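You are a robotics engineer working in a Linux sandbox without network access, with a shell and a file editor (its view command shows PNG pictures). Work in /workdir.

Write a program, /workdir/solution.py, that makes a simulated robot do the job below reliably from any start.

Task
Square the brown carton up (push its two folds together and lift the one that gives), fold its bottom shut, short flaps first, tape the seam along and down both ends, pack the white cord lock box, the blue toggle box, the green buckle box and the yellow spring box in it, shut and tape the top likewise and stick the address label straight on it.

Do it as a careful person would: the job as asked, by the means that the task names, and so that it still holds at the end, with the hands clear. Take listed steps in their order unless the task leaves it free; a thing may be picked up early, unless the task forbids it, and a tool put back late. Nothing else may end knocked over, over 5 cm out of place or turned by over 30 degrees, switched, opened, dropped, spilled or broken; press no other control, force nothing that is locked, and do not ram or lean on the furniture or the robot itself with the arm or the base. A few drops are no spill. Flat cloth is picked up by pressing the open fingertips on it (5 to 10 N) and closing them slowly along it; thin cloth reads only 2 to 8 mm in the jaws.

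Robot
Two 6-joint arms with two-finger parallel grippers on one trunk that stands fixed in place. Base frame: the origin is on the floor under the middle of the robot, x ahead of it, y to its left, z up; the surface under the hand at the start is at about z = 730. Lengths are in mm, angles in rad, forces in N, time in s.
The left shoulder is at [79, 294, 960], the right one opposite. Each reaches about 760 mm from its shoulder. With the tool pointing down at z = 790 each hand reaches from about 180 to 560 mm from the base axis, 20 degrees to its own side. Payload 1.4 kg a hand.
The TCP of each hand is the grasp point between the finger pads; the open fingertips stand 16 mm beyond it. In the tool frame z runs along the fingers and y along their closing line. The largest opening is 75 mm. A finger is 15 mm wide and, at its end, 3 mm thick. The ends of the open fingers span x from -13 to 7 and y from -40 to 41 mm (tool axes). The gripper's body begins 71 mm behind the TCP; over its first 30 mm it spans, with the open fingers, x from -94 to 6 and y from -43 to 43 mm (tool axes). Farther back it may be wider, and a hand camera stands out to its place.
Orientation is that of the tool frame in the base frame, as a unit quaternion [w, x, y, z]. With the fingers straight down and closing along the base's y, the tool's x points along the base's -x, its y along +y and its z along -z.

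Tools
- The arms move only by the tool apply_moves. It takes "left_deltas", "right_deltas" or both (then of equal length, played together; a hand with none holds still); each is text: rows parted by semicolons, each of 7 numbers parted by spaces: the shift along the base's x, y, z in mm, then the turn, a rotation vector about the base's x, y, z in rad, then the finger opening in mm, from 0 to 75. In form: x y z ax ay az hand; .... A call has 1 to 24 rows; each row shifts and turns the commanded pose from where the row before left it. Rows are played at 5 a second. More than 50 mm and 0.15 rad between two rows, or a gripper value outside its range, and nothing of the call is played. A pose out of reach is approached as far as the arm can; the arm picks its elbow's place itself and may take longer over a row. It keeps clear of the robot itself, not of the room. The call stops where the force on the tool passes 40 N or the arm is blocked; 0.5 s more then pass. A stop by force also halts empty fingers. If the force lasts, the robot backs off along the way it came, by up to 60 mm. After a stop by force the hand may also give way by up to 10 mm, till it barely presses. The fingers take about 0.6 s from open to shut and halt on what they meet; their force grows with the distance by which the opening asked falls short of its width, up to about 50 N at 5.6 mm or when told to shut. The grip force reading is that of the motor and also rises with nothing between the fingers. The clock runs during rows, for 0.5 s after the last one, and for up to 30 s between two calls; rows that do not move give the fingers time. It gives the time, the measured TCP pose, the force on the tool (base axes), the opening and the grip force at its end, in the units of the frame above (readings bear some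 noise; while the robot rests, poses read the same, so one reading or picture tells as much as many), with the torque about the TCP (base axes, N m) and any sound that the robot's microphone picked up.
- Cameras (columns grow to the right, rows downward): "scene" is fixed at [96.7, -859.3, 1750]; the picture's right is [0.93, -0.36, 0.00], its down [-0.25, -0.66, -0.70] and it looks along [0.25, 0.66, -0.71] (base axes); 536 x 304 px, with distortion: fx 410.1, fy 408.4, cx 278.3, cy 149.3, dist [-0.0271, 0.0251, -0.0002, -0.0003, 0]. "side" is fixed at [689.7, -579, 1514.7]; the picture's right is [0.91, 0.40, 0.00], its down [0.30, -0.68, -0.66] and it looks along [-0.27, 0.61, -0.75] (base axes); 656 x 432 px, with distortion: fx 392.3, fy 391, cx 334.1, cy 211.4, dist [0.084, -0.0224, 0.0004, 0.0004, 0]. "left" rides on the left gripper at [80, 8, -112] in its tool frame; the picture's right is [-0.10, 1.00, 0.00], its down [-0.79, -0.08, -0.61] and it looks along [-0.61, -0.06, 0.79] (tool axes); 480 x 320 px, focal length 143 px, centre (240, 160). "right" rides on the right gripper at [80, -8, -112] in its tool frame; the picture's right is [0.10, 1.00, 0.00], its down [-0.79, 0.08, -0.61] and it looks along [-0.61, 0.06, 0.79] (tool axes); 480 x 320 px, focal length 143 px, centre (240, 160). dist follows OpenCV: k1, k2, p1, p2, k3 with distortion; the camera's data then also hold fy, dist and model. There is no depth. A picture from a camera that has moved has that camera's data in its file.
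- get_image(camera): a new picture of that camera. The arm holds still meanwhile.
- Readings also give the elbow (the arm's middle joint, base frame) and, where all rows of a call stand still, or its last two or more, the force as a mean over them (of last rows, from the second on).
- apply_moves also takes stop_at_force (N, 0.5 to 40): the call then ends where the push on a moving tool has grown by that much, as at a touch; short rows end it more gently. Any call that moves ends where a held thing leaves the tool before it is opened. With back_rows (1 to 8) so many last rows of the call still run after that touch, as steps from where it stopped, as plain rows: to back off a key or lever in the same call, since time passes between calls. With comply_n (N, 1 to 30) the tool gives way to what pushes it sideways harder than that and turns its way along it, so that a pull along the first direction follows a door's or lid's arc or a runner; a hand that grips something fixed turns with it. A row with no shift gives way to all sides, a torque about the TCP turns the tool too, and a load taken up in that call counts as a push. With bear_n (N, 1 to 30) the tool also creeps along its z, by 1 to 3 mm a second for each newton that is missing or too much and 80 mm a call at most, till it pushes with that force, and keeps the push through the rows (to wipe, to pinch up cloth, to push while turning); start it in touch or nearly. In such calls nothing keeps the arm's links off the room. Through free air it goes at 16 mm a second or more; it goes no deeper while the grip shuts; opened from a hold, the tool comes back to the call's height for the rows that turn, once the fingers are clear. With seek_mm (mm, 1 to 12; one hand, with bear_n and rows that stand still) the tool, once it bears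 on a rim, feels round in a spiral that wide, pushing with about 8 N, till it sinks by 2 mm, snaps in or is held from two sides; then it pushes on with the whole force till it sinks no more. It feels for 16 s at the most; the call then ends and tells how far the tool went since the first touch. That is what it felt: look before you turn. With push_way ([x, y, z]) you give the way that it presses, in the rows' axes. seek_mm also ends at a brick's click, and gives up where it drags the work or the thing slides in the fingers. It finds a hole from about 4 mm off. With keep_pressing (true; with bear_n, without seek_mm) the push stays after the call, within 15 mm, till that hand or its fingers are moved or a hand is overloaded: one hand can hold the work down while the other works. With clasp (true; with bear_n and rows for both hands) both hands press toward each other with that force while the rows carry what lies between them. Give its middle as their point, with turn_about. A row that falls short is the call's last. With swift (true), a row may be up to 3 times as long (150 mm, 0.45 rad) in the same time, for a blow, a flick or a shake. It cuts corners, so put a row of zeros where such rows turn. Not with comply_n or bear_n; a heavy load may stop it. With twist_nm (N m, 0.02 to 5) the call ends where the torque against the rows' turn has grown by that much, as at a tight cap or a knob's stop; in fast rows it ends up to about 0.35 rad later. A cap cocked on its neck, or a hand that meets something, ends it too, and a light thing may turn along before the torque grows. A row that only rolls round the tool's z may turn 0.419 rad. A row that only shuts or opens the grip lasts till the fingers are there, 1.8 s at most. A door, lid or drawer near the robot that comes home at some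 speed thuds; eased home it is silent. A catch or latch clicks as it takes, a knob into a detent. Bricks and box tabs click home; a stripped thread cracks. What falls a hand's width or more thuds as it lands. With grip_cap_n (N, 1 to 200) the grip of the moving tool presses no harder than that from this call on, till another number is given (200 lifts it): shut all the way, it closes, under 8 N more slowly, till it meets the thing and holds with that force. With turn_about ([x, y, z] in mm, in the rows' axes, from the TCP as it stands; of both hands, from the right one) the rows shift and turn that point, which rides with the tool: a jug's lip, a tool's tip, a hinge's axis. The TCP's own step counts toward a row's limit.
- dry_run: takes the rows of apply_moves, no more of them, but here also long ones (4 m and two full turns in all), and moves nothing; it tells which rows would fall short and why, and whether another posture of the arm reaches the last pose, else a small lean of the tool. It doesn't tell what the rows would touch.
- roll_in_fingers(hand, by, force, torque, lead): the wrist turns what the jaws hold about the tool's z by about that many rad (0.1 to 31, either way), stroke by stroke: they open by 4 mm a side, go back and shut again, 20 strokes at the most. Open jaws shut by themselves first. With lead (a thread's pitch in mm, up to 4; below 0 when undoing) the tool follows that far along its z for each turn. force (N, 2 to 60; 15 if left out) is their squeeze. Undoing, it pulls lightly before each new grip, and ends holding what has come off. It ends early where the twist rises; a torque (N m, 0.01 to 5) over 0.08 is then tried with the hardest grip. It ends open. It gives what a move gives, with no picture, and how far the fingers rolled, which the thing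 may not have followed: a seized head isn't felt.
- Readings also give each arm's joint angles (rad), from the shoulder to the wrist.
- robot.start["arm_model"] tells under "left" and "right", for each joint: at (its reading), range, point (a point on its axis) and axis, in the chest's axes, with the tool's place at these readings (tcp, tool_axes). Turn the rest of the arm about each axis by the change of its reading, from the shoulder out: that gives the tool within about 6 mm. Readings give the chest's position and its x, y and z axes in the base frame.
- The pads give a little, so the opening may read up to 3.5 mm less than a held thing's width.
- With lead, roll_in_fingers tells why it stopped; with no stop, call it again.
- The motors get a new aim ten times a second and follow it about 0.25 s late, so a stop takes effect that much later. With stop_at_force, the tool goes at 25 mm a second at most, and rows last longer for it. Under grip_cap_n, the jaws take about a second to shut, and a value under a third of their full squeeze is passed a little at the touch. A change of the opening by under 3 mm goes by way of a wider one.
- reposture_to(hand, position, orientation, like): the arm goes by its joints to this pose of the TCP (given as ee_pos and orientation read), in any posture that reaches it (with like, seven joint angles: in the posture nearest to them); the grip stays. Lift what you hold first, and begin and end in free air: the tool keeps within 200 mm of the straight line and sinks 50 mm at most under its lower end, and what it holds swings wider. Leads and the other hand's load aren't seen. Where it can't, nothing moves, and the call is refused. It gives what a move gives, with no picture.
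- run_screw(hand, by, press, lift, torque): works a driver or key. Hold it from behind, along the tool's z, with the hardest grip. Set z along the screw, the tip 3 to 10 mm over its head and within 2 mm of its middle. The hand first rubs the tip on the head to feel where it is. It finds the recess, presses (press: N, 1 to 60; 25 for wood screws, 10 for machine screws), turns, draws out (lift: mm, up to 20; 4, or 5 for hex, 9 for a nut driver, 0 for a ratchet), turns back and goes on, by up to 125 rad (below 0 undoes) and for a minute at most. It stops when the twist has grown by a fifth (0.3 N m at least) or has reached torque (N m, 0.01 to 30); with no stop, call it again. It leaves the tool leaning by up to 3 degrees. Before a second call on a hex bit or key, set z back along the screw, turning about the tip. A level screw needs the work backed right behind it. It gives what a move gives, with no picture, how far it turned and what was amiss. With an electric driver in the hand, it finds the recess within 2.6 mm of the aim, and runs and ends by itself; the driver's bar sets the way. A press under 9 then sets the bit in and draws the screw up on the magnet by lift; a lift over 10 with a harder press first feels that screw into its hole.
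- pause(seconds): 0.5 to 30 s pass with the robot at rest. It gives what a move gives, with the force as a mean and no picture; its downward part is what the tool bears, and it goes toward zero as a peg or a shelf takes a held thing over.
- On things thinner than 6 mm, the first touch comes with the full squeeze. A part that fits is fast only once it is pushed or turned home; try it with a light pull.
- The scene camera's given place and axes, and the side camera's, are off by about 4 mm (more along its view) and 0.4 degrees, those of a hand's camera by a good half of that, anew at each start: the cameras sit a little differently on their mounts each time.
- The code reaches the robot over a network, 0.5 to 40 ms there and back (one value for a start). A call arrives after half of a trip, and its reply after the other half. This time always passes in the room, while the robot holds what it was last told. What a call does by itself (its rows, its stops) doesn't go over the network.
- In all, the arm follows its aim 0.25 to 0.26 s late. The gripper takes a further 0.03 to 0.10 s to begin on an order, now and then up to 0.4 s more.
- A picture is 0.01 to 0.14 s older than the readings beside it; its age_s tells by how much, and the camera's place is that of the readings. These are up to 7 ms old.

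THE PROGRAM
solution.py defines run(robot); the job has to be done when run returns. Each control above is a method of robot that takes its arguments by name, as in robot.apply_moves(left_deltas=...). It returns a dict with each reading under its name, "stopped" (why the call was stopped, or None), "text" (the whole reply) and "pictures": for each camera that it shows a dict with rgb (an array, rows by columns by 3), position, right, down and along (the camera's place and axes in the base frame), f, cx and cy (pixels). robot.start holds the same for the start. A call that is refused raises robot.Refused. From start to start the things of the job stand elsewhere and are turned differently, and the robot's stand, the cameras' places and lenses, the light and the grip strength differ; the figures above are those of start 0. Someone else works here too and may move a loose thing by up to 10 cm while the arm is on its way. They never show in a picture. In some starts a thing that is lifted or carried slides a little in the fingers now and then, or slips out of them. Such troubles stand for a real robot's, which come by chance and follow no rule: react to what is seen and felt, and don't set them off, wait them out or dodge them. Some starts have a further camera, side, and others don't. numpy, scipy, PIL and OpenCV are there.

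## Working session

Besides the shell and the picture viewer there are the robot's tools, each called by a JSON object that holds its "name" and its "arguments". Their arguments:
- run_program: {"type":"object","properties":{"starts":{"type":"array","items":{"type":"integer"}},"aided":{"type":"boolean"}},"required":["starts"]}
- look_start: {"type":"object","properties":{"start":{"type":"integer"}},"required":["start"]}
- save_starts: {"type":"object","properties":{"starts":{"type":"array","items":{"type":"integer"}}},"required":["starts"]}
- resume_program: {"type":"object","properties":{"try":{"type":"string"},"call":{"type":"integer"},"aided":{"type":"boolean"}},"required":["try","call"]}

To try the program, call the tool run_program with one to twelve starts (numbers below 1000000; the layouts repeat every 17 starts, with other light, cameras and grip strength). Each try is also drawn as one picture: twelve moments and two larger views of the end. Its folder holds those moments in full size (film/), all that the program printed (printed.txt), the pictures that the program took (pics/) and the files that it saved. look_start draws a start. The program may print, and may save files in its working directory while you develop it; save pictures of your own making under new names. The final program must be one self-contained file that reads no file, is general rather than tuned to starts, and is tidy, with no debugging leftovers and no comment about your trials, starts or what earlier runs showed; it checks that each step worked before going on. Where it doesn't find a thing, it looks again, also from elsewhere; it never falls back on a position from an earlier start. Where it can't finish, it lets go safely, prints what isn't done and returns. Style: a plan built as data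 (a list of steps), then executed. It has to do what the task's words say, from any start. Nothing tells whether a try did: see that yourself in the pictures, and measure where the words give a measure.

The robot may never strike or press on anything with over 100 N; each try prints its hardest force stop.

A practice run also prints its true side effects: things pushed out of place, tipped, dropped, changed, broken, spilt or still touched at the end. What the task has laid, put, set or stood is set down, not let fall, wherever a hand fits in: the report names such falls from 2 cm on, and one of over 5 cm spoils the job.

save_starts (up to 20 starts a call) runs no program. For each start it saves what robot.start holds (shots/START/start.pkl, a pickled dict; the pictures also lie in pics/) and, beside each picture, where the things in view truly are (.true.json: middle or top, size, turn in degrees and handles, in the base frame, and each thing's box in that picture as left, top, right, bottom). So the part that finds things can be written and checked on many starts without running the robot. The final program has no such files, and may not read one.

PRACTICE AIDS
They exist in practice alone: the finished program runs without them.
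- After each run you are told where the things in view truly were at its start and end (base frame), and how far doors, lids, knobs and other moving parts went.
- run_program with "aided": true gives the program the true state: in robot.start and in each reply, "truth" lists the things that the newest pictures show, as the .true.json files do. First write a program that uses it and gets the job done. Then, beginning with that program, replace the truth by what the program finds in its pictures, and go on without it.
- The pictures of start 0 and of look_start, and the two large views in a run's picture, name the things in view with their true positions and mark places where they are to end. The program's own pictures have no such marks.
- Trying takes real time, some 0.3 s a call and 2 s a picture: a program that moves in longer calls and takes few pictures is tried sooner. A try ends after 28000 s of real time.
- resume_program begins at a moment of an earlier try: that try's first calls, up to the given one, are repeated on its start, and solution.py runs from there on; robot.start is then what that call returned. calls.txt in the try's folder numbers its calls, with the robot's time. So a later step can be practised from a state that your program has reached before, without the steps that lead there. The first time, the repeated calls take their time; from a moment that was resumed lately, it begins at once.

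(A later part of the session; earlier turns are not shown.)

```bash
cd /workdir; cat src/i_plan.py; sed -n 1,140p src/f_holds.py
```

```text
# ---------------------------------------------------------------------------
# The plan
# ---------------------------------------------------------------------------

# A step brings the carton to its station, does its action and makes its check.
# If that goes wrong, it is tried again with other poses.
Step = collections.namedtuple("Step", "what station action check", defaults=(None,))
call = operator.methodcaller
TRIES = 8


def shutting(end, station, packed):
    """The steps that fold an end of the carton shut and tape it."""
    return [
        Step(f"fold the short {end} flaps", station, call("fold_short_flaps", packed), call("is_folded", *SHORT_SIDES)),
        Step(f"fold the far {end} flap", station, call("fold_long_flap", FAR, packed), call("is_folded", FAR)),
        Step(f"fold the near {end} flap", station, call("fold_long_flap", NEAR, False), call("is_folded", NEAR)),
        Step("lay the tape gun ready", ASIDE, call("lay_gun_ready")),
        Step(f"tape the {end} from one end", TAPING, call("tape"), call("has_strips", 1)),
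        Step("turn the carton round", HALF_TURNED, call("move_carton", TURNED), call("is_turned")),
        Step(f"tape the {end} from the other end", TAPING, call("tape"), call("has_strips", 2)),
    ]


PLAN = [
    Step("find the things", None, call("get_ready")),
    Step("open the flat carton", SQUARING, call("open_carton"), call("is_open", 12)),
    Step("square the carton up", None, call("overbend_carton"), call("is_open", 82)),
    Step("stand the carton bottom up", None, call("tumble", FOLDING, "bottom"), call("stands", "bottom")),
    *shutting("bottom", FOLDING, packed=False),
    Step("lay the carton on its side", TUMBLING, call("tumble", TUMBLING, "top"), call("stands", None, "top")),
    Step("stand the carton top up", None, call("tumble", FILLING, "top"), call("stands", "top")),
    *[Step(f"pack box {count} of 4", FILLING, call("pack"), call("is_packed", count)) for count in (1, 2, 3, 4)],
    *shutting("top", CLOSING, packed=True),
    Step("stick the address label on", LABELLING, call("stick_label"), call("is_labelled")),
    Step("press the address label down", None, call("smooth_label")),
    Step("put the tape gun back", None, call("return_gun")),
    Step("take the hands away and see the label lie straight", None, call("stand_clear"), call("label_is_straight")),
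]


def perform(job, step):
    """Do a step of the plan. Tells whether it worked."""
    job.begin_step()
    for tries in range(TRIES):
        try:
            job.set_down()
            if tries and step.check and step.check(job):
                return True
            if step.station and not any(arm.held for arm in job.arms.values()):
                job.place_carton(step.station)
            step.action(job)
            if not step.check or step.check(job):
                return True
            raise Trouble("not yet as it should be")
        except Exception as trouble:
            print(f"{step.what}: {trouble}")
            job.think_again(trouble)
                job.recover()
    return False


def run(robot):
    job = Job(robot)
    for number, step in enumerate(PLAN):
        if not perform(job, step):
                job.set_down(SMALL_THINGS)
            print("Not done:", "; ".join(later.what for later in PLAN[number:]))
            return
    print("The carton is packed, taped and labelled.")


# ---------------------------------------------------------------------------
# Choosing hand poses. Nothing moves here, so work places can be tried out in thought.
# ---------------------------------------------------------------------------

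Choice = collections.namedtuple("Choice", "merit poses hand gap")

AT_TIP = shift(3, 0, -TIP)                  # puts the middle of the fingertips at a frame's origin
OWN_END = {"left": 0, "right": 2}           # the short side of the carton that a hand works at
SHORT_FOLD = (-20, 0, 30, 60, 95, 125, 145, 160)
ON_STACK = 95                               # a short flap lies on the boxes
LONG_FOLD = (-14, 0, 15, 30, 45, 60, 75, 90)
SPREAD = (22, 4, -14)                       # bends a long flap outward
SHORT_PUSH, LONG_PUSH, HOLD_PUSH = 4.5, 8, 19    # to fold a flap, and to hold flaps down
AMPLE = 18                                  # merit that needs no bettering
ROLL_DOWN = 0.25                            # the share of a tumble that is made on the table
BRINK = 12                                  # things are kept this far from the table's edge
TAPING_GRIPS = shift(-54, -17, -4) @ pointing(0, vec(0, 30), 180)    # the leaning one reaches farther
HOVER = shift(z=-60)                        # from a grip back to where the hand waits
BOX_GAP, GUN_GAP, LABEL_GAP = 60, 60, 40    # openings beside these things

# Angle of the short walls and push between the folds, as the flat carton opens.
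OPENING = ((0, 7), (6, 10), (6, 16), (7, 22), (9, 26), (13, 26), (19, 20), (30, 11), (45, 7), (60, 5), (74, 4))
STOP_GAP = 7                                # the left fingers stand this far from their fold
OVERBEND = (100, 115, 128, 140)

# Along the seam and layer of each box. They are stacked under the right short flap, which
# can then be held down on them, and leave the left one room to be creased right in.
SLOTS = ((-50, 0), (15, 0), (-58, 1), (2, 1))
LABEL_ASIDE = 32                            # from the seam to the label's middle

# The roller's way: along the seam, above the top, and how far the gun's head swings back.
REACH = END + ROLLER_RADIUS
STROKE = {"over": (-REACH - 25, 25, -3), "before": (-REACH - 20, -52, -3),
          "start": (-REACH, -52, -3), "rise": (-REACH, -8, 0),
          "on": (-HALF_LENGTH + 8, ROLLER_RADIUS, 0), "tacked": (-35, ROLLER_RADIUS, 0),
          "off": (HALF_LENGTH - 12, ROLLER_RADIUS, -10), "cut": (REACH + 1, -6, -24)}


def touching(poses, normal):
    """Poses whose fingertips' middle is on a surface, moved so that they just touch it."""
    corners = (TIP_CORNERS - TIP_CORNERS.mean(0)) @ np.swapaxes(poses[..., :3, :3], -1, -2)
    return moved(poses, -(corners * normal[..., None, :]).sum(-1).min(-1)[..., None] * normal)


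def on_pads(tools, most=0.45):
    """Whether leaning fingers bear down with their pads. Their edges are slippery."""
    return abs(tools[:, 2, 0]) < most


def first_touch(poses, plate, height):
    """The point of the shut fingers that lies deepest in a plate, which faces x and ends at some z."""
    points = carry(inv(plate) @ poses, SHUT_FINGERS)
    deepest = np.where(points[..., 2] < height, points[..., 0], np.inf).argmin(-1)
    return np.take_along_axis(points, deepest[..., None, None], -2)[..., 0, :]


def long_push(carton, side, slope, size):
    return -size * carton.flap(side, np.clip(slope, 25, 90))[:3, 0]


def gun_on(carton, along, above, swing):
    """Pose of the gun with its roller at a place of the stroke."""
    return (carton.pose @ shift(along, 0, TOP + above) @ turn("y", 90 + swing) @ turn("x", -90)
            @ shift(*-ROLLER))


def roller_push(carton, place):
    """The force that makes the tape stick at a place of the stroke."""
    return 5 * carton.pose[:3, 0] * (place in ("start", "rise")) - 6.5 * Z * (place in ("on", "tacked", "off"))


def tumble_between(carton, goal):
    """The quarter turn about its length, if any, that takes a carton to a goal."""
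    return wrap(90 * round(azimuth(carton.pose[2, 1:3]) / 90 - azimuth(goal.pose[2, 1:3]) / 90))


def carton_way(carton, goal):
    """The carton at moments of its way to a goal. From a tumble it lands on an edge and rolls down."""
    tumble, goal = tumble_between(carton, goal), rested(goal)
    landing = goal.at(goal.pose @ turn("x", -ROLL_DOWN * tumble))
    edge = landing.points()[:, 2].argmin()
    landing = rested(landing.at(moved(landing.pose, goal.points()[edge] - landing.points()[edge])))
    aloft = (1 - ROLL_DOWN) * tumble
    way = [carton.at(blend(carton.pose, landing.pose @ turn("x", -aloft), share) @ turn("x", share * aloft))
           for share in np.linspace(0, 1, 5)]
    return [carton] + [rested(moment, 16 if tumble else 5) for moment in way] + [landing, goal]


def clasped_walls(hand, way):
    """The wall that faces a hand, at each moment of the carton's way.

    The frame is at the point from which the carton hangs as it is to land. It lies a little to one side,
    so that the squeeze keeps the carton from going back toward flat.
    """
    side = max(range(4), key=lambda side: -SIGN[hand] * way[3].wall(side)[1, 0])
    pivot = point_of(inv(way[-1].wall(side)), *way[-1].balance_point() + 14 * Z)
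    aside = np.clip(0.8 * way[0].skew + (2.5 if way[0].ends[0] == "bottom" else -2.5), -15, 15) * cos(180 * side)
    return np.array([moment.wall(side) for moment in way]) @ shift(0, *np.clip(pivot[1:], -24, 24) + (aside, 0))


def sliding_way(thing, goal):
    return [thing.at(blend(thing.pose, goal.pose, share)) for share in np.linspace(0, 1, 4)]


def bed_of(carton):
    """Frame on the table under the left fold of the lying carton, x along it."""
    return spot(*point_of(carton.wall(3), y=HALF_LENGTH)[:2], TABLE, yaw_of(carton.pose))


def right_fold(angle):
    """The fold that gives, in the frame of bed_of."""
    radius = 2 * HALF_WIDTH + 5 * sin(angle)
    return shift(-2 * HALF_LENGTH - CARD * sin(angle) - radius * cos(angle), 0, radius * sin(angle) + CARD)


def box_grips(offsets, leans, tilts):
    """Tool poses in a box's frame, across its width, and how awkward each is."""
    end, offset, lean, tilt = combinations((0, 180), offsets, leans, tilts)
    grips = (turn("z", end) @ shift(offset, 0, 2 - abs(tilt) / 3) @ turn("x", tilt) @ pointing(180, lean)
             @ shift(z=abs(lean) / 5) @ AT_TIP)
    return grips, abs(lean) / 6 + 1.7 * abs(tilt)


def lifting_grips(name, thing):
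    """Tool poses in the frame of a box or the gun, from the side that is up, and how awkward each is."""
    face = FACES[(thing.pose @ FACES)[:4 if name == "gun" else 6, 2, 2].argmax()]
    if name == "gun":
        along, end, lean = combinations((-54, -62, -70), (0, 180), range(-40 if thing.askew() else -10, 41, 10))
        return (shift(along, -17) @ face @ shift(z=-4 * abs(face[2, 2])) @ pointing(0, lean, end),
                abs(lean) / 3 - along / 3)
    offsets, tilts = ((0,), (0,)) if thing.askew() else ((0, 15), range(-16, 17, 8))
    grips, cost = box_grips(offsets, range(-20, 51, 10), tilts)
    return face @ shift(z=abs(face[:3, 2]) @ BOX_HALF - BOX_HALF[2]) @ grips, cost


def within_reach(hand, thing):
    return norm(origin(thing.pose - ARM_BASE[hand])[:2]) < 680
```

```bash
cd /workdir; sed -n 1,380p src/h_steps.py
```

```text
# ---------------------------------------------------------------------------
# The steps of the job
# ---------------------------------------------------------------------------

CREASE_TIME = 14                            # seconds that a fold is held to make it stay
LABEL_PUSH = 11                             # makes the label stick
SLIDING = 3                                 # pull that a thing under a fingertip needs
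LOOSE = (*BOXES, "gun")

# The hand that takes a loose thing, its opening on the way there, the thing's sizes where it is gripped,
# the squeeze that it bears, and the place (x, y, yaw) where it is least in the way.
Handling = collections.namedtuple("Handling", "hand gap sizes squeeze aside")
HANDLING = {"gun": Handling("right", GUN_GAP, (0, 22, 30), 200, (390, -480, 75)),
            **dict.fromkeys(BOXES, Handling("left", OPEN - 3, 2 * BOX_HALF, 20, (380, 420, 0)))}


class Station(collections.namedtuple("Station", "needs ideal yaws urgent upper", defaults=(None, None))):
    """Where the carton is worked on.

    It names the hand poses that are to be possible there, the ideal place (x, y, yaw), the yaws that
    are tried, how many of the poses are enough to leave the carton where it is, and the end that is up.
    """

    def first(self, count):
        return self._replace(needs=lambda *given: itertools.islice(self.needs(*given), count))


SQUARING = Station(Planner.squaring_poses, (420, -90, 90), (*range(60, 121, 10), 115, 125))
FOLDING = Station(functools.partial(Planner.folding_poses, packed=False), (400, -10, 100), range(55, 131, 15), 2, "bottom")
TAPING = Station(Planner.taping_poses, (430, -60, 124), (116, 124, 132, 140))
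HALF_TURNED = Station(functools.partial(Planner.turning_poses, motion=turn("z", -95)), (460, 0, 45), (40, 45, 52))
TURNED = Station(Planner.taping_poses, (440, -45, -52), (-38, -44, -52, -60))
TUMBLING = Station(functools.partial(Planner.turning_poses, motion=turn("x", 90)), (425, -20, 90), (80, 90, 100))
FILLING = Station(Planner.filling_poses, (405, 60, 100), range(70, 121, 10), upper="top")
CLOSING = FILLING._replace(needs=functools.partial(Planner.folding_poses, packed=True), urgent=2)
ASIDE = Station(lambda *_: (), (440, 150, 105), (75, 90, 105, 120, 135))
LABELLING = Station(Planner.labelling_poses, (430, 60, 90), range(60, 131, 10))


class Job(Watcher):
    def begin_step(self):
        self.whim, self.shunned = 0, []

    def think_again(self, trouble):
        """After a failed try: choose other poses and, at last or if room was lacking, another place for the carton."""
        self.whim = self.whim % 16 + 4
        if "carton" in self.things and (isinstance(trouble, (NoRoom, NoWay)) or self.whim == 12):
            self.shunned.append(self.things["carton"].pose)

    def shuns(self, carton, within=(55, 20)):
        return any(np.less(apart(carton.tidied().pose, pose), within).all() for pose in self.shunned)

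    def get_ready(self):
        self.survey()
        self.gun_home, self.packed, self.new_strip = self.things["gun"], [], False

    @contextlib.contextmanager
    def without(self, names):
        """Plan as if some things were out of the way."""
        self.ignored = names
        yield
        self.ignored = ()

    def loose(self):
        """The loose things that are on the table, the nearest first."""
        return sorted(set(LOOSE) & set(self.things), key=lambda name: norm(origin(self.things[name].pose)))

    def park(self, hand):
        """Take a hand out of the way, to its own side."""
        x, y, z, lean = combinations((230, 280, 340), (260, 320, 380), (980, 1040, 1120), (20, 40))
        poses = shift(x, -SIGN[hand] * y, z) @ pointing(0, lean)
        choice = self.choose(hand, poses[:, None], OPEN, abs(y - 350) / 20 + abs(x - 280) / 50 + z / 100,
                             held=self.arms[hand].held, beside=self.standing_balls(OTHER[hand]))
        if choice.merit > 0:
            self.travel(hand, choice.poses[0])

    def reach(self, *choices):
        """Bring hands to the first poses of their choices, one after the other."""
        def hindered(choice):
            poses, room = (choice.poses, 3 * ROOM) if len(choices) == 1 else (choice.poses[0], ROOM)
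            return ball_distance(self.sweep(choice.hand, poses, choice.gap, self.arms[choice.hand].held),
                                 self.standing_balls(OTHER[choice.hand])) < room

        if min(choice.merit for choice in choices) <= -6:
            raise NoRoom("no room for the hands")
        order = sorted(choices, key=hindered)
        for attempt in range(3):
            try:
                if attempt or hindered(order[0]):
                    self.park(OTHER[order[0].hand])
                for choice in order:
                    self.travel(choice.hand, choice.poses[0], None if self.arms[choice.hand].held else choice.gap)
                return
            except NoWay:
                order.reverse()
        raise NoWay("no free way for the hands")

    def approach(self, name, *choices):
        """Bring hands to a thing. Gives their poses, adjusted to what is seen from there."""
        before = self.things[name].pose
        self.reach(*choices)
        after = self.confirm(name).pose
        distance, angle = apart(before, after)
        if distance > 12 or angle > 7:
            raise Trouble(f"the {name} has moved")
        for other in self.loose():
            if other != name and self.has_moved(other):
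                raise Trouble(f"the {other} has moved")
        return [after @ inv(before) @ choice.poses for choice in choices]

    def stand_clear(self):
        for hand in HANDS:
            with contextlib.suppress(NoWay):
                self.park(hand)

    def recover(self):
        """After a mishap, get back to empty hands that stand clear, as far as that can be done."""
        self.ignored, self.unknown = (), []
        for remedy in (self.ease_off, self.back_away, self.set_down, self.stand_clear, self.find_shaken):
            with contextlib.suppress(Trouble, self.robot.Refused):
                remedy()

    def ease_off(self):
        self.wait(1)
        for hand, arm in self.arms.items():
            if arm.held and arm.held.name in LOOSE and (hand == self.slipped or self.opening(hand) < 10):
                self.things[arm.held.name] = levelled(arm.held.at(arm.pose() @ arm.held.pose), shaken=True)
                arm.held = None
            elif not arm.held and abs(self.opening(hand) - arm.aim.gap) > 10:
                arm.aim = arm.aim._replace(gap=OPEN - 3)
        self.slipped = None
        self.move({hand: [Aim(arm.pose(), arm.aim.gap)] for hand, arm in self.arms.items()}, SLOW, dwell=3)

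    def back_away(self):
        """Draw the hands back, and lift them till they are free."""
        def hemmed_in(hand):
            balls = self.standing_balls(hand)
            return (block_distance(balls[:, :3], self.screens(HANDS)) - balls[:, 3]).min() < 10

        self.nudge({hand: 25 * Z - 25 * arm.aim.pose[:3, 2] for hand, arm in self.arms.items()}, SLOW)
        for hand in filter(hemmed_in, 4 * HANDS):
            self.nudge({hand: 35 * Z}, SLOW)

    def set_down(self, names=LOOSE):
        """Put what the hands hold of some things back where it was taken from."""
        for hand, arm in self.arms.items():
            if arm.held and arm.held.name in names:
                with contextlib.suppress(NoWay):
                    self.park(OTHER[hand])
                self.put(hand, arm.held.rest)

    def find_shaken(self):
        for name in self.loose():
            if self.things[name].shaken:
                self.see(name)

    # -- Loose things --------------------------------------------------------

    def pick(self, name, choice):
        """Take a thing from the table, with the first two poses of a choice."""
        hand, (_, gap, sizes, squeeze, _) = choice.hand, HANDLING[name]
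        arm, grip = self.arms[hand], self.approach(name, choice._replace(gap=gap))[0][1]
        thing = self.things[name]
        self.move({hand: [Aim(grip @ shift(z=-40), gap)]}, 10, dwell=1)
        self.settle(hand)
        self.move({hand: [Aim(grip, gap)]}, 10, dwell=1)
        self.grip(hand, 0, grip_cap_n=squeeze)
        if not -6 < self.opening(hand) - sizes[abs(grip[:3, 1] @ thing.pose[:3, :3]).argmax()] < 6 + 20 * abs(grip[2, 1]):
            self.grip(hand, gap)
            self.things[name] = thing.at(thing.pose, shaken=True)
            raise Trouble(f"the fingers missed the {name}")
        arm.held = self.things.pop(name).at(inv(grip) @ thing.pose, name=name, rest=thing.pose)
        self.nudge({hand: 45 * Z - 25 * arm.aim.pose[:3, 2]}, 10)

    def put(self, hand, pose):
        """Set down what a hand holds."""
        arm = self.arms[hand]
        tool, gap = pose @ inv(arm.held.pose), min(self.opening(hand) + 26, OPEN - 3)
        self.travel(hand, moved(tool, 45 * Z - 15 * tool[:3, 2]))
        self.move({hand: [Aim(moved(tool, 20 * Z)), Aim(tool)]}, SLOW, dwell=1)
        self.things[arm.held.name], arm.held = arm.held.at(pose), None
        self.move({hand: [Aim(tool)]}, dwell=2)
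        self.grip(hand, gap)
        self.move({hand: [Aim(tool @ HOVER, gap)]})

    def relocate(self, name, suitable=bool, ideal=None):
        """Move a box or the gun to a suitable place, near an ideal one or else off to the side.

        If it lies askew, it is set down so that it tips toward upright.
        """
        own, gap, *_, aside = HANDLING[name]

        def can_lift(hand):
            return self.pick_poses(hand, name, lifting_grips(name, self.things[name])[0], gap).merit >= 3

        for _ in range(2):
            if not can_lift(own):
                with contextlib.suppress(NoRoom):
                    self.pull_nearer(name)
        thing, ideal = self.things[name], ideal or aside
        grips, cost = lifting_grips(name, thing)
        righted, lean, above = righting(thing, self.random.choice((-1, 1)))

        def released(place):
            return rested(place.at(place.pose @ lean), above)

        def will_do(place):
            return within_reach(hand, place) and self.headroom(name, place) > 12 and suitable(place)

        def needs(place):
            yield self.pick_poses(hand, name, grips, gap - 14 * (above > 0), cost, [thing, released(place)])

        yaws = ideal[2] + (np.arange(-180, 180, 20) if name == "gun" or above else np.arange(-100, 101, 25))
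        for hand in (own, *filter(can_lift, [OTHER[own]])):
            middle = ideal if hand == own else (ideal[0], -ideal[1], ideal[2])
            places = self.free_places(name, righted, middle, yaws, (420, 540), 10 + above)
            goal = self.best_place(filter(will_do, places), needs)
            if goal:
                break
        else:
            raise NoRoom(f"no place for the {name}")
        self.pick(name, next(needs(goal)))
        self.put(hand, released(goal).pose)
        self.things[name] = goal
        self.see(name)

    def set_upright(self, name):
        for _ in range(4):
            if not self.see(name).askew():
                return
            self.relocate(name)
        raise Trouble(f"the {name} does not come to lie upright")

    def lay_ready(self, name, poses_for, least=10):
        """See to it that a thing lies where it can be taken with certain poses, and give those."""
        self.set_upright(name)
        if poses_for(self.see(name)).merit < 4:
            self.relocate(name, lambda place: poses_for(place).merit > least)
        return poses_for(self.things[name])

    def make_room(self, names, way, choices):
        """Clear some loose things from where the hands and the carton are going to be."""
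        balls = np.vstack([self.sweep(choice.hand, choice.poses, choice.gap) for choice in choices]
                          + [np.pad(moment.points(), ((0, 0), (0, 1))) for moment in way[1:]])

        def room(thing):
            return (block_distance(balls[:, :3], thing.blocks()) - balls[:, 3]).min()

        for name in self.loose():
            if name in names and room(self.things[name]) < ROOM and room(self.see(name)) < ROOM:
                self.relocate(name, lambda place: room(place) > ROOM + 8)

    # -- Moving the carton ---------------------------------------------------

    def suits(self, station, carton, least):
        """Whether the carton can be worked on where it is."""
        return (min(station.yaws) - 12 < yaw_of(carton.pose) < max(station.yaws) + 12
                and self.footing(carton, ("carton",)) > -8 and not self.shuns(carton, (30, 10))
                and all(choice.merit > least for choice in station.first(station.urgent).needs(self, carton)))

    def place_carton(self, station):
        """See to it that the carton is at a station."""
        for least in (AMPLE / 2, 1, 0, -3):
            if station.upper and not self.packed and not self.stands(station.upper):
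                self.tumble(station, station.upper)
            elif self.suits(station, self.see("carton"), least):
                return
            else:
                self.move_carton(station)
        raise Trouble("the carton does not get to its place")

    def move_carton(self, station, tumble=0):
        """Clear a place for a station and move the carton there, or as far toward it as one hold allows."""
        carton = self.see("carton")
        for name in filter(self.has_moved, self.loose()):
            self.see(name)
        flat = carton.skew < -80
        way_to = functools.partial(sliding_way if flat else carton_way, carton)

        def holds(way):
            return self.sliding_poses(way) if flat else (self.clasp_poses(hand, way) for hand in HANDS)

        def search(station, tumble, least):
            def needs(place):
                yield from station.needs(self, place.tidied())
                way = way_to(place)
                if min(self.footing(moment, ("carton",)) for moment in way[2:-1]) > -12:
                    yield from holds(way)
                else:
                    yield Choice(-100, None, None, None)

            places = self.free_places("carton", carton.at(carton.pose @ turn("x", tumble)), station.ideal, station.yaws,
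                                      room=14 if tumble else 4)
            goal = self.best_place(itertools.filterfalse(self.shuns, places), needs, least)
            return goal and (way_to(goal), list(needs(goal)))

        clearings = [()] + [BOXES] * (len(self.packed) < len(BOXES)) + [LOOSE] * (station is not TAPING or self.whim > 0)
        wishes = [(station, tumble, AMPLE / 2), (station.first(station.urgent), tumble, 0)]
        if tumble:
            wishes += [(station.first(0), tumble, 0), (TUMBLING, 0, 0)]
        else:
            yaw = (yaw_of(carton.pose) + station.ideal[2]) / 2
            wishes.append((ASIDE._replace(ideal=(*station.ideal[:2], yaw), yaws=(yaw - 12, yaw, yaw + 12)), 0, 0))
        for wish in wishes:
            for names in clearings:
                with self.without(names):
                    found = search(*wish)
                with contextlib.suppress(NoRoom):
                    if found:
                        way, choices = found
                        self.make_room(names, way, choices)
                        if np.greater(apart(way[-1].pose, carton.pose), (12, 4)).any():
                            (self.drag if flat else self.clasp)("carton", way, list(holds(way)))
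                        return
        raise Trouble("no place to work on the carton")

    def tumble(self, station, end):
        """Give the carton a quarter turn about its length, toward having a given end up."""
        carton = self.see("carton")
        rises = carton.at(carton.pose @ turn("x", -90)).tidied().upper_end() == end
        self.move_carton(station, -90 if rises else 90)

    def drag(self, name, way, choices):
        """Slide a thing over the table, under shut fingertips or pinched between open ones."""
        poses, gap = dict(zip([choice.hand for choice in choices], self.approach(name, *choices))), choices[0].gap
        push = Z * (0 if gap else -8)
        self.move({hand: [Aim(poses[hand][1], gap), Aim(poses[hand][1], 0, push)] for hand in poses}, SLOW, dwell=3)
        self.things[name] = way[-1]
        self.move({hand: [Aim(pose, 0, push + SLIDING * unit(origin(pose - before)))
                          for before, pose in zip(poses[hand][1:], poses[hand][2:-1])] for hand in poses}, SLOW)
        self.move({hand: [Aim(self.arms[hand].pose()), Aim(self.arms[hand].pose(), gap)] for hand in poses}, SLOW, dwell=3)
        self.nudge(dict.fromkeys(poses, 45 * Z))

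    def pull_nearer(self, name):
        """Slide a thing that cannot be lifted where it lies toward the middle of the arm's reach."""
        thing, (hand, gap, *_) = self.things[name], HANDLING[name]
        inward = (origin(ARM_BASE[hand]) - origin(thing.pose))[:2]
        home = azimuth(inward * (norm(inward) - 400))
        ways = [sliding_way(thing, thing.at(moved(thing.pose, length * heading(home + aside))))
                for length in (130, 90, 50) for aside in (0, 20, -20, 40, -40, 60, -60)]

        def hold(way):
            if name != "gun":
                behind = -0.4 * unit(origin(inv(thing.pose) @ way[-1].pose))
                return self.drag_poses(hand, name, way, BOX_HALF * (thing.pose[2, :3] + behind))
            pinch = self.drag_poses(hand, name, way, HANDLE_END, [yaw_of(thing.pose)], [0], gap)
            if pinch.merit > 0 and not thing.askew():
                return pinch
            return self.drag_poses(hand, name, way, ROLL + vec(ROLL_RADIUS, ROLL_RADIUS, 24) * thing.pose[2, :3])

        def worth(way):
            room = [self.footing(moment, (name,)) for moment in way[1:]]
            return min(8, hold(way).merit, *room) + min(room[-1], 40) / 10

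        way = max(ways, key=worth)
        self.drag(name, way, [hold(way)])
        self.see(name)

    def clasp(self, name, way, choices):
        """Carry the carton between the two hands."""
        carton, poses = way[0], dict(zip(HANDS, self.approach(name, *choices)))
        squeeze = 5 + 1.3 * carton.weight
        paths = {}
        for hand in HANDS:
            bearing = [0] + [carton.weight / 2] * (len(way) - 3) + [0, 0]
            paths[hand] = [Aim(pose, 0, lift * Z - squeeze * wall[:3, 0])
                           for pose, wall, lift in zip(poses[hand][1:], clasped_walls(hand, way), bearing)]
        self.move({hand: [Aim(poses[hand][1])] + paths[hand][:2] for hand in HANDS}, SLOW)
        self.move({hand: paths[hand][2:-2] for hand in HANDS}, 12)
        self.things["carton"] = way[-1].tidied()
        self.move({hand: [*paths[hand][-2:], Aim(poses[hand][-2]), Aim(poses[hand][-1])] for hand in HANDS}, SLOW)

    # -- Squaring up ---------------------------------------------------------

    def diagonal(self, carton, angle):
        """The direction from the right fold to the left one."""
        return bed_of(carton)[:3, :3] @ unit(-origin(right_fold(angle)))
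```

```bash
cd /workdir; sed -n 380,731p src/h_steps.py
```

```text
    def open_carton(self):
        """Push the two folds together and lift the right one."""
        carton = self.see("carton")
        angles = [angle for angle, _ in OPENING]
        left, right = self.approach("carton", self.stop_poses(carton, angles), self.lift_poses(carton))
        carton = self.things["carton"]
        pushes = [push * self.diagonal(carton, angle) for angle, push in OPENING]
        paths = {"left": [Aim(pose, 0, -0.8 * push * vec(1, 1, 0) - 6 * Z) for pose, push in zip(left[1:], pushes)],
                 "right": [Aim(pose, 0, push + min(angle / 6, 3) * Z)
                           for pose, push, angle in zip(right[2:], pushes, angles)]}
        self.set_stop(left, [Aim(pose) for pose in right[:2]])
        for k in range(len(OPENING)):
            self.move({hand: paths[hand][k:k + 1] for hand in HANDS}, SLOW, dwell=2)
            self.peek("opening")
            gave = self.lag("right") @ carton.pose[:3, 0] < 22
            if not gave:
                break
        self.wait(6)
        self.move({"left": [Aim(left[k + 1], 0, -3 * Z)],
                   "right": [Aim(pose) for pose in right[k + 2:-5 if gave else 1:-1]]}, SLOW)
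        self.things["carton"] = carton.opened(25 if gave else 2)
        along = carton.pose[:3, 0]
        self.nudge({"left": 10 * along + 15 * Z, "right": -25 * along}, SLOW)
        self.nudge({"left": 30 * Z, "right": 50 * Z})

    def set_stop(self, poses, right):
        """Stand the left fingers on the table, while the right hand goes through some aims."""
        self.move({"left": [Aim(poses[0]), Aim(moved(poses[1], 20 * Z))], "right": right[:1]}, SLOW, dwell=1)
        self.settle("left")
        self.move({"left": [Aim(poses[1]), Aim(poses[1], 0, -6 * Z)], "right": right[1:]}, SLOW, dwell=1)

    def overbend_carton(self):
        """Take the risen fold well past square, so that it springs back to square."""
        carton = self.see("carton")
        angles = np.linspace(carton.skew + 90, OVERBEND[0], 6)
        left, right = self.approach("carton", self.stop_poses(carton, angles), self.hook_poses(carton, angles))
        along = carton.pose[:3, 0]
        self.set_stop(left, [Aim(pose, OPEN) for pose in right[:2]])
        self.move({"left": [Aim(pose, 0, -3 * along - 5 * Z) for pose in left[1:]],
                   "right": [Aim(pose, OPEN, 2 * along) for pose in right[2:-len(OVERBEND)]]}, SLOW)
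        self.peek("hooked")
        bearing = [Aim(pose, OPEN, -4 * Z, vec(0, OPEN / 2, TIP)) for pose in right[-len(OVERBEND):]]
        self.move({"right": bearing[:1], "left": [Aim(left[-1])]}, SLOW)
        self.nudge({"left": 25 * along + 15 * Z}, SLOW)
        self.things["carton"] = carton.opened(OVERBEND[0])
        self.park("left")
        self.peek("left off")
        self.move({"right": bearing[1:]}, SLOW)
        self.wait(3)
        self.peek("over")
        self.move({"right": [Aim(aim.pose, OPEN) for aim in bearing[-2::-1]]}, SLOW)
        self.nudge({"right": 60 * Z})
        self.things["carton"] = carton.opened(90)

    # -- Folding -------------------------------------------------------------

    def spread_long_flaps(self):
        """Bend the long flaps a little outward. If one leans in, the short flaps catch on it."""
        carton = self.things["carton"]
        options = {sides: list(self.spread_poses(carton, sides)) for sides in ((FAR, NEAR), (NEAR, FAR))}
        sides = max(options, key=lambda sides: min(choice.merit for choice in options[sides]))
        poses = dict(zip(HANDS, self.approach("carton", *options[sides])))
        self.move({hand: [Aim(pose, 0, push * carton.wall(side)[:3, 0]) for pose, push in zip(poses[hand], (0, 0, 1, 7))]
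                   for hand, side in zip(HANDS, sides)}, 6)
        self.wait(4)
        self.peek("spread")
        self.move({hand: [Aim(pose) for pose in poses[hand][-2::-1]] for hand in HANDS}, SLOW)

    def fold_short_flaps(self, packed):
        flaps = self.see("carton").flaps[0]
        if max(flaps[NEAR], flaps[FAR]) > (0 if self.whim and packed else 3.5):
            with contextlib.suppress(NoRoom):
                self.spread_long_flaps()
        carton = self.things["carton"]
        most = {"left": 180, "right": ON_STACK if packed else 180}
        choices = [self.short_flap_poses(hand, carton, most[hand]) for hand in HANDS]
        paths = {}
        poses = dict(zip(HANDS, self.approach("carton", *choices)))
        for hand in HANDS:
            angles = np.minimum(SHORT_FOLD, most[hand])
            pushes = np.where(angles < SHORT_FOLD, 8, np.where(angles > 0, SHORT_PUSH, 1))
            paths[hand] = [Aim(pose, 0, -push * carton.flap(OWN_END[hand], angle)[:3, 0])
                           for pose, angle, push in zip(poses[hand], angles, pushes)][1:]
        self.move(paths, 10)
        self.wait(CREASE_TIME)
        self.peek("short held")
        self.move({hand: [Aim(pose) for pose in poses[hand][-2:1:-1]] for hand in HANDS}, 10)
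        self.things["carton"] = carton.folded({0: 92, 2: 58 if packed else 92})

    def fold_long_flap(self, side, packed):
        carton = self.see("carton")
        hand, push, hold = self.long_flap_poses(carton, side, packed)
        helper, (push, hold) = OTHER[hand], self.approach("carton", push, hold)
        down, backing = (-15 * Z, 0.4) if packed else (np.zeros(3), 1)
        self.move({hand: [Aim(push[1])], helper: [Aim(hold[1]), Aim(hold[1], 0, down)]}, SLOW)

        def round_crease(pose):
            x, _, z = point_of(inv(carton.flap(side, 0)) @ pose @ inv(AT_TIP)).T
            return np.arctan2(-x, z)

        def bear(angle, slope):
            k, share = divmod(np.interp(angle, LONG_FOLD, np.linspace(0, len(push) - 1.001, len(push))), 1)
            force = long_push(carton, side, slope, strength)
            self.move({hand: [Aim(blend(*push[int(k):][:2], share), 0, force)],
                       helper: [Aim(hold[1], 0, down - backing * force * vec(1, 1, 0))]}, SLOW, dwell=1)
            pose = moved(self.arms[hand].pose(), self.lag(helper) * vec(1, 1, 0))
            return np.interp(round_crease(pose), round_crease(push), LONG_FOLD)

        carton = self.things["carton"]
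        angle = max(carton.flaps[0, side], 0)
        strength = LONG_PUSH if angle < 8 else 3        # a crease that has been bent gives easily at first
        for _ in range(12):
            before, angle = angle, bear(angle + 18, angle + 20)
            stuck = strength > LONG_PUSH + 4 and angle < before + 2
            strength = np.clip(strength + (before + 16 - angle) / 8, LONG_PUSH - 2, LONG_PUSH + 7)
            self.peek("fold %.0f %.1f" % (angle, strength))
            if angle > 80 or stuck:
                break
        strength += 1
        if angle < 65 or bear(90, 90) < 78:
            self.peek("failed")
            raise Trouble("the long flap does not fold")
        self.wait(CREASE_TIME)
        self.peek("long held")
        self.move({helper: [Aim(hold[1]), Aim(hold[0])]}, SLOW)
        self.move({hand: [Aim(pose) for pose in push[:-6:-1]]}, SLOW)
        self.things["carton"] = carton.folded({0: 90, 2: 90, side: 53})

    # -- Taping --------------------------------------------------------------

    def lay_gun_ready(self):
        def poses_for(place):
            return self.pick_poses("right", "gun", self.taping_grip[None], GUN_GAP, 0, [place])

        with contextlib.suppress(NoRoom):
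            return self.lay_ready("gun", poses_for)
        self.taping_grip = TAPING_GRIPS[1]
        return self.lay_ready("gun", poses_for, 5)

    def roll(self, place, push=(0, 0), off=(0, 0, 0)):
        """The aim that puts the roller at a place of the stroke, or a little off it, pushing along the seam and up."""
        carton, gun = self.things["carton"], self.arms["right"].held
        return Aim(gun_on(carton, *np.add(STROKE[place], off)) @ inv(gun.pose), 0,
                   push[0] * carton.pose[:3, 0] + push[1] * Z, point_of(gun.pose, *ROLLER))

    def roll_on(self, start, *stages):
        """Run the roller over a face from a start in free air, again if no tape is heard to unwind. Gives the trim."""
        for _ in range(3):
            self.move({"right": [self.roll(*start)]}, 6, dwell=1)
            self.see_held("right")
            self.move({"right": [self.roll(*start)]}, 6, dwell=1)
            self.settle("right")
            self.move({"right": [self.roll(stages[0][0])]}, 6)
            trim = self.steer("right", [self.roll(*stage) for stage in stages])
            if all("rip" in sound for sound in self.sounds[-2:]):
                return trim
            away = -unit(self.arms["right"].aim.force)
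            for distance in (3, 14):
                self.nudge({"right": distance * away}, 6)
        raise Trouble("the tape does not stick")

    def tape(self):
        """Lay a strip up the right end and along the seam, and cut it on the far edge."""
        right, roll = self.arms["right"], self.roll
        carton = self.see("carton")
        self.pick("gun", self.lay_gun_ready())
        above, on = self.approach("carton", *self.taping_poses(carton))[1]
        carton = self.things["carton"]
        hold = -(HOLD_PUSH + 5 * (not carton.taped[0].any())) * Z - 2 * carton.pose[:3, 0]
        self.move({"left": [Aim(moved(on, 30 * Z), OPEN), Aim(moved(on, 15 * Z), OPEN, -10 * Z), Aim(on, OPEN, hold)]},
                  SLOW, dwell=2)
        if self.lag("left")[2] < -8:
            raise Trouble("the flaps are not held down")
        self.roll_on(("before",), ("start", (4.8, 0)), ("rise", (4.8, 0), (0, -22, 0)), ("rise", (4.5, 0)))
        self.move({"right": [roll("rise", off=(-3, 0, 0)), roll("rise", off=(-5, 20, 0)), roll("on", off=(-16, 9, 0))]}, 6)
        trim = self.roll_on(("on", (0, 0), (0, 8, 0)), ("on", (0, -3)), ("on", (0, -6.5)),
                            ("tacked", (0, -6.5), (-35, 0, 0)), ("tacked", (0, -6.5)))
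        self.peek("tacked")
        self.move({"left": [Aim(on, OPEN), Aim(above, OPEN)]}, SLOW)
        self.park("left")
        self.steer("right", [roll("off", (0, -6.5), (-45 * k, 0, 3 * k)) for k in (2, 1, 0)], trim)
        self.move({"right": [roll("off", (1, -1), (12, 0, -10)), roll("cut", (0, -1), (0, 12, 0)), roll("cut", (0, -2))]}, 6)
        self.peek("cut")
        self.things["carton"], self.new_strip = carton.shut(), True
        self.move({"right": [roll("cut"), roll("cut", off=(12, 84, 12)), roll("cut", off=(12, 68, 16))]}, SLOW)
        self.put("right", right.held.rest)

    # -- Packing -------------------------------------------------------------

    def next_box(self, carton):
        """The first box that can be laid ready for packing, and the poses for that."""
        for name in sorted(set(BOXES) & set(self.things), key=BOXES.index):
            with contextlib.suppress(NoRoom):
                return name, self.lay_ready(name, functools.partial(self.packing_poses, carton, len(self.packed), name))
        raise NoRoom("no box can be taken")

    def pack(self):
        name, choice = self.next_box(self.see("carton"))
        self.pick(name, choice)
        arm = self.arms["left"]
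        way = choice.poses[2:] @ arm.held.pose
        self.travel("left", choice.poses[2])
        self.see_held("left")
        distance, angle = apart(way[0] @ inv(arm.held.pose), choice.poses[2])
        if distance > 14 or angle > 12:
            raise Trouble(f"the {name} has slid in the fingers")
        way, = self.approach("carton", choice._replace(poses=way @ inv(arm.held.pose)))
        self.move({"left": [Aim(pose) for pose in way]}, 10, dwell=1)
        self.peek("in")
        if norm(self.lag("left")) > 14:
            self.move({"left": [Aim(pose) for pose in way[::-1]]}, 10)
            raise Trouble(f"the {name} does not go in")
        box, arm.held = arm.held.at(moved(way[-1] @ arm.held.pose, -8 * Z), shaken=True), None
        self.grip("left", BOX_GAP)
        self.packed.append(name)
        self.move({"left": [Aim(pose, BOX_GAP) for pose in way[-2::-1]]})
        sighting = self.track(name, box, self.views_of(box))
        self.peek("packed", name, sighting, self.views_of(box))
        if sighting.missed > 3 * sighting.found + 20:
            self.things[self.packed.pop()] = levelled(box)
            raise Trouble(f"the {name} is not to be seen in the carton")
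        carton = self.things["carton"]
        carton.weight = CARTON_WEIGHT + BOX_WEIGHT * len(self.packed)
        carton.middle = np.mean(SLOTS[:len(self.packed)], 0)[0] * X

    # -- The label -----------------------------------------------------------

    def take_label(self, hold):
        hand, arm = hold.hand, self.arms[hold.hand]
        poses, = self.approach("label", hold._replace(gap=LABEL_GAP))
        self.move({hand: [Aim(poses[0], LABEL_GAP), Aim(blend(*poses[:2], 0.6), LABEL_GAP)]}, SLOW)
        self.move({hand: [Aim(poses[1], LABEL_GAP)]}, 3, dwell=1)
        self.settle(hand)
        self.grip(hand, 0)
        label = self.things.pop("label")
        drooping = label.pose @ shift(-LABEL_THIRD) @ turn("y", tilt_of(poses[1]) - 72) @ shift(LABEL_THIRD)
        arm.held = label.at(inv(poses[1]) @ drooping, name="label", rest=drooping)
        self.move({hand: [Aim(poses[2])]}, 5)

    def lay_label(self, hand, poses, goal):
        """Lower the label on the carton, again if it does not lie as it should. Gives the poses as corrected."""
        label = make_laid_label(moved(goal, -2.5 * Z), 26)
        for _ in range(3):
            self.move({hand: [Aim(poses[1]), Aim(poses[1], 0, -1.5 * Z)]}, 6)
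            sighting = self.track("stuck label", label, self.views_of(label))
            self.peek("laid", "label", sighting, self.views_of(label))
            if clear(sighting) and not self.lies_well(sighting.thing, 3.5, 39):
                poses = label.pose @ inv(sighting.thing.pose) @ poses
            elif sighting.missed < 2 * sighting.found + 6:
                return poses
            self.move({hand: [Aim(moved(self.arms[hand].aim.pose, 20 * Z)), Aim(poses[0])]}, SLOW)
        raise Trouble("the label does not lie straight")

    def dab(self, hand, poses):
        """Press with the fingertips at one pose after the other, and go on pressing at the last."""
        rising = []
        for pose in poses:
            down = [Aim(moved(pose, 25 * Z)), Aim(pose)]
            self.move({hand: [*rising, *down, Aim(pose, 0, -LABEL_PUSH * Z)]}, SLOW, dwell=3)
            rising = down[::-1]

    def lift_off(self, hand):
        self.nudge({hand: 0 * Z}, SLOW)
        self.nudge({hand: 45 * Z}, SLOW)

    def stick_label(self):
        """One hand lays the label on, and lets go of it while the other presses it down."""
        carton = self.see("carton")
        if "stuck label" in self.things:
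            raise Trouble("the label is lost")
        if "label" in self.things:
            self.see("label")
            if self.label_poses(carton)[0].merit < 4:
                with contextlib.suppress(NoRoom):
                    self.make_room(LOOSE, [], self.labelling_poses(carton))
            self.label_hold = self.label_poses(carton), carton.pose, self.things["label"]
            self.take_label(self.label_hold[0][0])
        (hold, press, goal), planned, on_feeder = self.label_hold
        hand, helper = hold.hand, press.hand
        poses, = self.approach("carton", hold._replace(poses=carton.pose @ inv(planned) @ hold.poses[3:]))
        if self.is_still_there("label", on_feeder):
            self.things["label"], self.arms[hand].held = on_feeder, None
            raise Trouble("the label has stayed on the feeder")
        goal, pressing = self.things["carton"].pose @ goal, self.things["carton"].pose @ inv(planned) @ press.poses
        _, on, off = self.lay_label(hand, poses, goal)
        self.travel(helper, pressing[0], 0)
        self.things["stuck label"], self.arms[hand].held = make_laid_label(moved(goal, -2.5 * Z)), None
        try:
            self.dab(helper, pressing[1:])
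        finally:
            self.move({hand: [Aim(moved(on, 6 * Z), 12)]}, dwell=3)
            self.move({hand: [Aim(off, 12)]}, 4)
        self.lift_off(helper)
        self.park(helper)
        self.park(hand)

    def smooth_label(self):
        """Press on each third of the label."""
        carton, label = self.see("carton"), self.see("stuck label")
        middle = origin(inv(carton.pose) @ label.pose)[:2]
        choice = max((self.press_poses(hand, carton, [middle], repeats=LABEL_THIRD * vec(-1, 0, 1)) for hand in HANDS),
                     key=operator.attrgetter("merit"))
        self.dab(choice.hand, self.approach("carton", choice)[0][1:])
        self.lift_off(choice.hand)

    def return_gun(self):
        """Lay the gun where it was found, or as near to that as can be."""
        home = self.gun_home.pose
        self.set_upright("gun")

        def at_home(place):
            return np.less(apart(place.pose, home), (40, 22)).all()

        for suitable in (at_home, bool) * (not at_home(self.things["gun"])):
            with contextlib.suppress(NoRoom):
                self.relocate("gun", suitable, (*origin(home)[:2], yaw_of(home)))
                break

    # -- Checks --------------------------------------------------------------

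    def is_open(self, angle):
        return self.see("carton").skew + 90 > angle

    def stands(self, *ends):
        return self.see("carton").upper_end() in ends

    def is_folded(self, *sides):
        return self.see("carton").flaps[0, sides].min() > FOLDED

    def has_strips(self, count):
        if self.new_strip and self.tape_shows():
            self.things["carton"].taped[0, OWN_END["right"]] = True
        self.new_strip = False
        return self.things["carton"].taped[0].sum() >= count

    def is_turned(self):
        return self.see("carton").taped[0, OWN_END["left"]]

    def is_packed(self, count):
        return len(self.packed) >= count

    def is_labelled(self):
        return "stuck label" in self.things and self.lies_well(self.see("stuck label"), 45, HALF_WIDTH)

    def label_is_straight(self):
        self.see("carton")
        return self.lies_well(self.see("stuck label"), 6, 42)

    def lies_well(self, label, askew, aside):
        place = inv(self.things["carton"].pose) @ label.pose
        return abs(wrap(yaw_of(place), 180)) < askew and (abs(origin(place)[:2]) < (45, aside)).all()
```

```bash
cd /workdir; nproc; cat tools/fs.py | head -50; cat tools/lh; grep -n -i "label" runs/087_start76/log.txt | cut -c1-260 | tail -40; sed -n 140,200p src/f_holds.py
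```

```text
2
"""fs.py run:start:step[:last] ... : dry run from a logged state"""
import sys; sys.path[:0]=['/workdir','/workdir/tools']
from fake import *
def state(r,s,k):
    m=pickle.load(open('%s/step%02d.pk'%(rundir(r,s),int(k)),'rb'))['m']; m.__class__=Fake
    class R: Refused=ZeroDivisionError
    m.robot=R
    for n in SMALL_THINGS:
        if n in m.things: m.things[n]=SMALL_THINGS[n].at(m.things[n].pose)
    return m
if __name__=='__main__':
  S.TRIES=2
  for a in sys.argv[1:]:
    r,s,k,*l=map(int,a.split(':')); m=state(r,s,k); t0=time.time(); print(a,end=':')
    for k in range(k,l[0]+1 if l else len(PLAN)):
        print(' [%d]'%k,end='')
        if not perform(m,PLAN[k]): print('FAILED',k); break
    print(' cpu %.0f'%(time.time()-t0),flush=True)
#!/bin/bash
# lh run start from to [exclude pattern]: very compact log
/workdir/tools/lg $1 $2 . $3 $4 | grep -vE "${5:-steer|confirm (gun|blue|yellow|green|white)|see gun}" | sed -E 's/confirm carton/cc/; s/see carton/sc/; s/ real .*//; s/ d[0-9.]+ / /; s/ \[90 90 90 90\]//; s/; the commanded pose.*//' | cut -c1-150
284:== 24 stick the address label on #873 1573s real 2831 cpu 280
286:#874 1573s see label 97/0 d1.0 lrs 543,-263/-19 err [9. 3. 0.] 1.1
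287:#881 1589s confirm label 74/0 d1.1 lrs 544,-264/-20 err [10.  2.  0.] 0.4
289:#894 1609s there label 80/0 d1.4 lrs 544,-264/-20 err [10.  2.  0.] 0.5
290:#894 TROUBLE stick the address label on: the label has stayed on the feeder
292:#903 1622s see label 72/11 d1.5 lrs 543,-263/-19 err [9. 3. 0.] 0.9
293:#909 1631s confirm label 79/0 d1.1 lrs 543,-264/-20 err [9. 2. 0.] 0.2
295:#922 TROUBLE stick the address label on: the carton has moved
298:#938 1676s there label 69/0 d1.5 lrs 543,-265/-20 err [9. 1. 0.] 0.3
299:#938 TROUBLE stick the address label on: the label has stayed on the feeder
304:#962 1714s see label 41/0 d1.7 ls 544,-264/-19 err [10.  2.  0.] 0.6
310:#993 1760s confirm label 61/0 d1.3 lrs 544,-264/-20 err [10.  2.  0.] 0.2
312:#1004 1780s there label 0/37 d59.4 ls 544,-264/-19 err [ 152. -378.  -78.] 71.6 tilt 41
313:#1009 1785s laid label 41/6 d2.6 lrs 399,116/90 err [  4.   7. -13.] 0.1 tilt 12
315:== 25 press the address label down #1024 1818s real 3217 cpu 291
324:== 27 take the hands away and see the label lie straight #1067 1892s real 3341 cpu 304


def righting(thing, way):
    """A thing after at most a quarter turn toward upright, and how it leans, and how high, when let go for that."""
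    tilt, axis = tilt_of(thing.pose), unit(np.cross(Z, thing.pose[2, :3]))
    if tilt > 135:
        return thing.at(thing.pose @ turn("x", 90 * way)), turn("x", -18 * way), 18
    whole, lean = (twist(np.r_[0, 0, 0, np.radians(angle) * axis]) for angle in (tilt, -35 * (tilt > 45)))
    return thing.at(thing.pose @ whole), lean, 9 * (tilt > 45)


class Planner(Mover):
    taping_grip = TAPING_GRIPS[0]

    def choose(self, hand, poses, gap, cost=0, ceiling=np.inf, **conditions):
        merit = np.minimum(self.merit(hand, poses, gap, **conditions), ceiling)
        best = np.argmax(merit - cost - 50 * (merit <= 0) + self.whim * self.random.random(len(merit)))
        return Choice(merit[best], poses[best], hand, gap)

    def on_carton(self, hand, poses, gap, cost, states, **conditions):
        """The best of poses that touch the carton, which is in given states meanwhile."""
        return self.choose(hand, poses, gap, cost, near=[[state] for state in states],
                           skip=("carton",), **conditions)

    def pick_poses(self, hand, name, grips, gap, cost=0, places=None):
        """A hand over and at a thing, with the same grip at each of some places."""
        places = places or [self.things[name]]
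        poses = [place.pose @ grips @ back for place in places for back in (HOVER, np.eye(4))]
        return self.choose(hand, np.stack(poses, 1), gap, cost, skip=(name, "table"),
                           near=[[self.things["table"], place.solid()] for place in places for _ in range(2)], margin=5)

    def drag_poses(self, hand, name, way, at, directions=range(-90, 91, 15), rolls=(0, 65, -65, 90, -90), gap=0, **conditions):
        """The fingertips at a point of a thing, all along its way over the table."""
        angles = np.array(combinations(directions, (10, 25, 35, 45, 55, 62), rolls))
        direction, lean, roll = angles[:, on_pads(pointing(*angles), 1 if gap else 0.6)]
        tips = np.array([point_of(moment.pose, *at) for moment in way])
        tips = np.vstack([tips[0] + 45 * Z, tips, tips[-1] + 45 * Z])
        poses = touching(shift(*tips.T) @ pointing(direction, lean, roll)[:, None] @ AT_TIP, Z)
        return self.choose(hand, poses, gap, lean / 4, skip=(name, "table"), margin=3,
                           near=[[moment, self.things["table"]] for moment in way[:1] + way], **conditions)

    def sliding_poses(self, way):
        """Both hands on the flat carton, as far apart as they can well be."""
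        beside = None
        for hand in HANDS:
            options = []
            for along, across in ((130, 0), (130, 80), (130, -80), (60, 90), (60, -90)):
                options.append(self.drag_poses(hand, "carton", way, (-SIGN[hand] * along, 2 * CARD, across), beside=beside))
                if options[-1].merit > AMPLE / 2:
                    break
            choice = max(options, key=operator.attrgetter("merit"))
            yield choice
            beside = self.sweep(hand, choice.poses, 0).reshape(len(choice.poses), -1, 4)

    def at_folds(self, hand, carton, angles, tools, gap, above=0, slants=turn("x", vec(0, -10, -20, -30))):
        """Tool poses given in the frame of bed_of, with the first of some slants that does well."""
        carton = carton.at(carton.pose @ shift(STOP_GAP))
        poses = np.stack([bed_of(carton) @ shift(*origin(place)) @ slants @ tool for place, tool in tools], 1)
        lowest = carry(poses, TIP_CORNERS)[..., 2].min(-1)
        poses = moved(poses, np.maximum(TABLE + above - lowest, 0)[..., None] * Z)
        return self.choose(hand, poses, gap, 7 * np.arange(len(slants)), skip=("carton", "table"),
```

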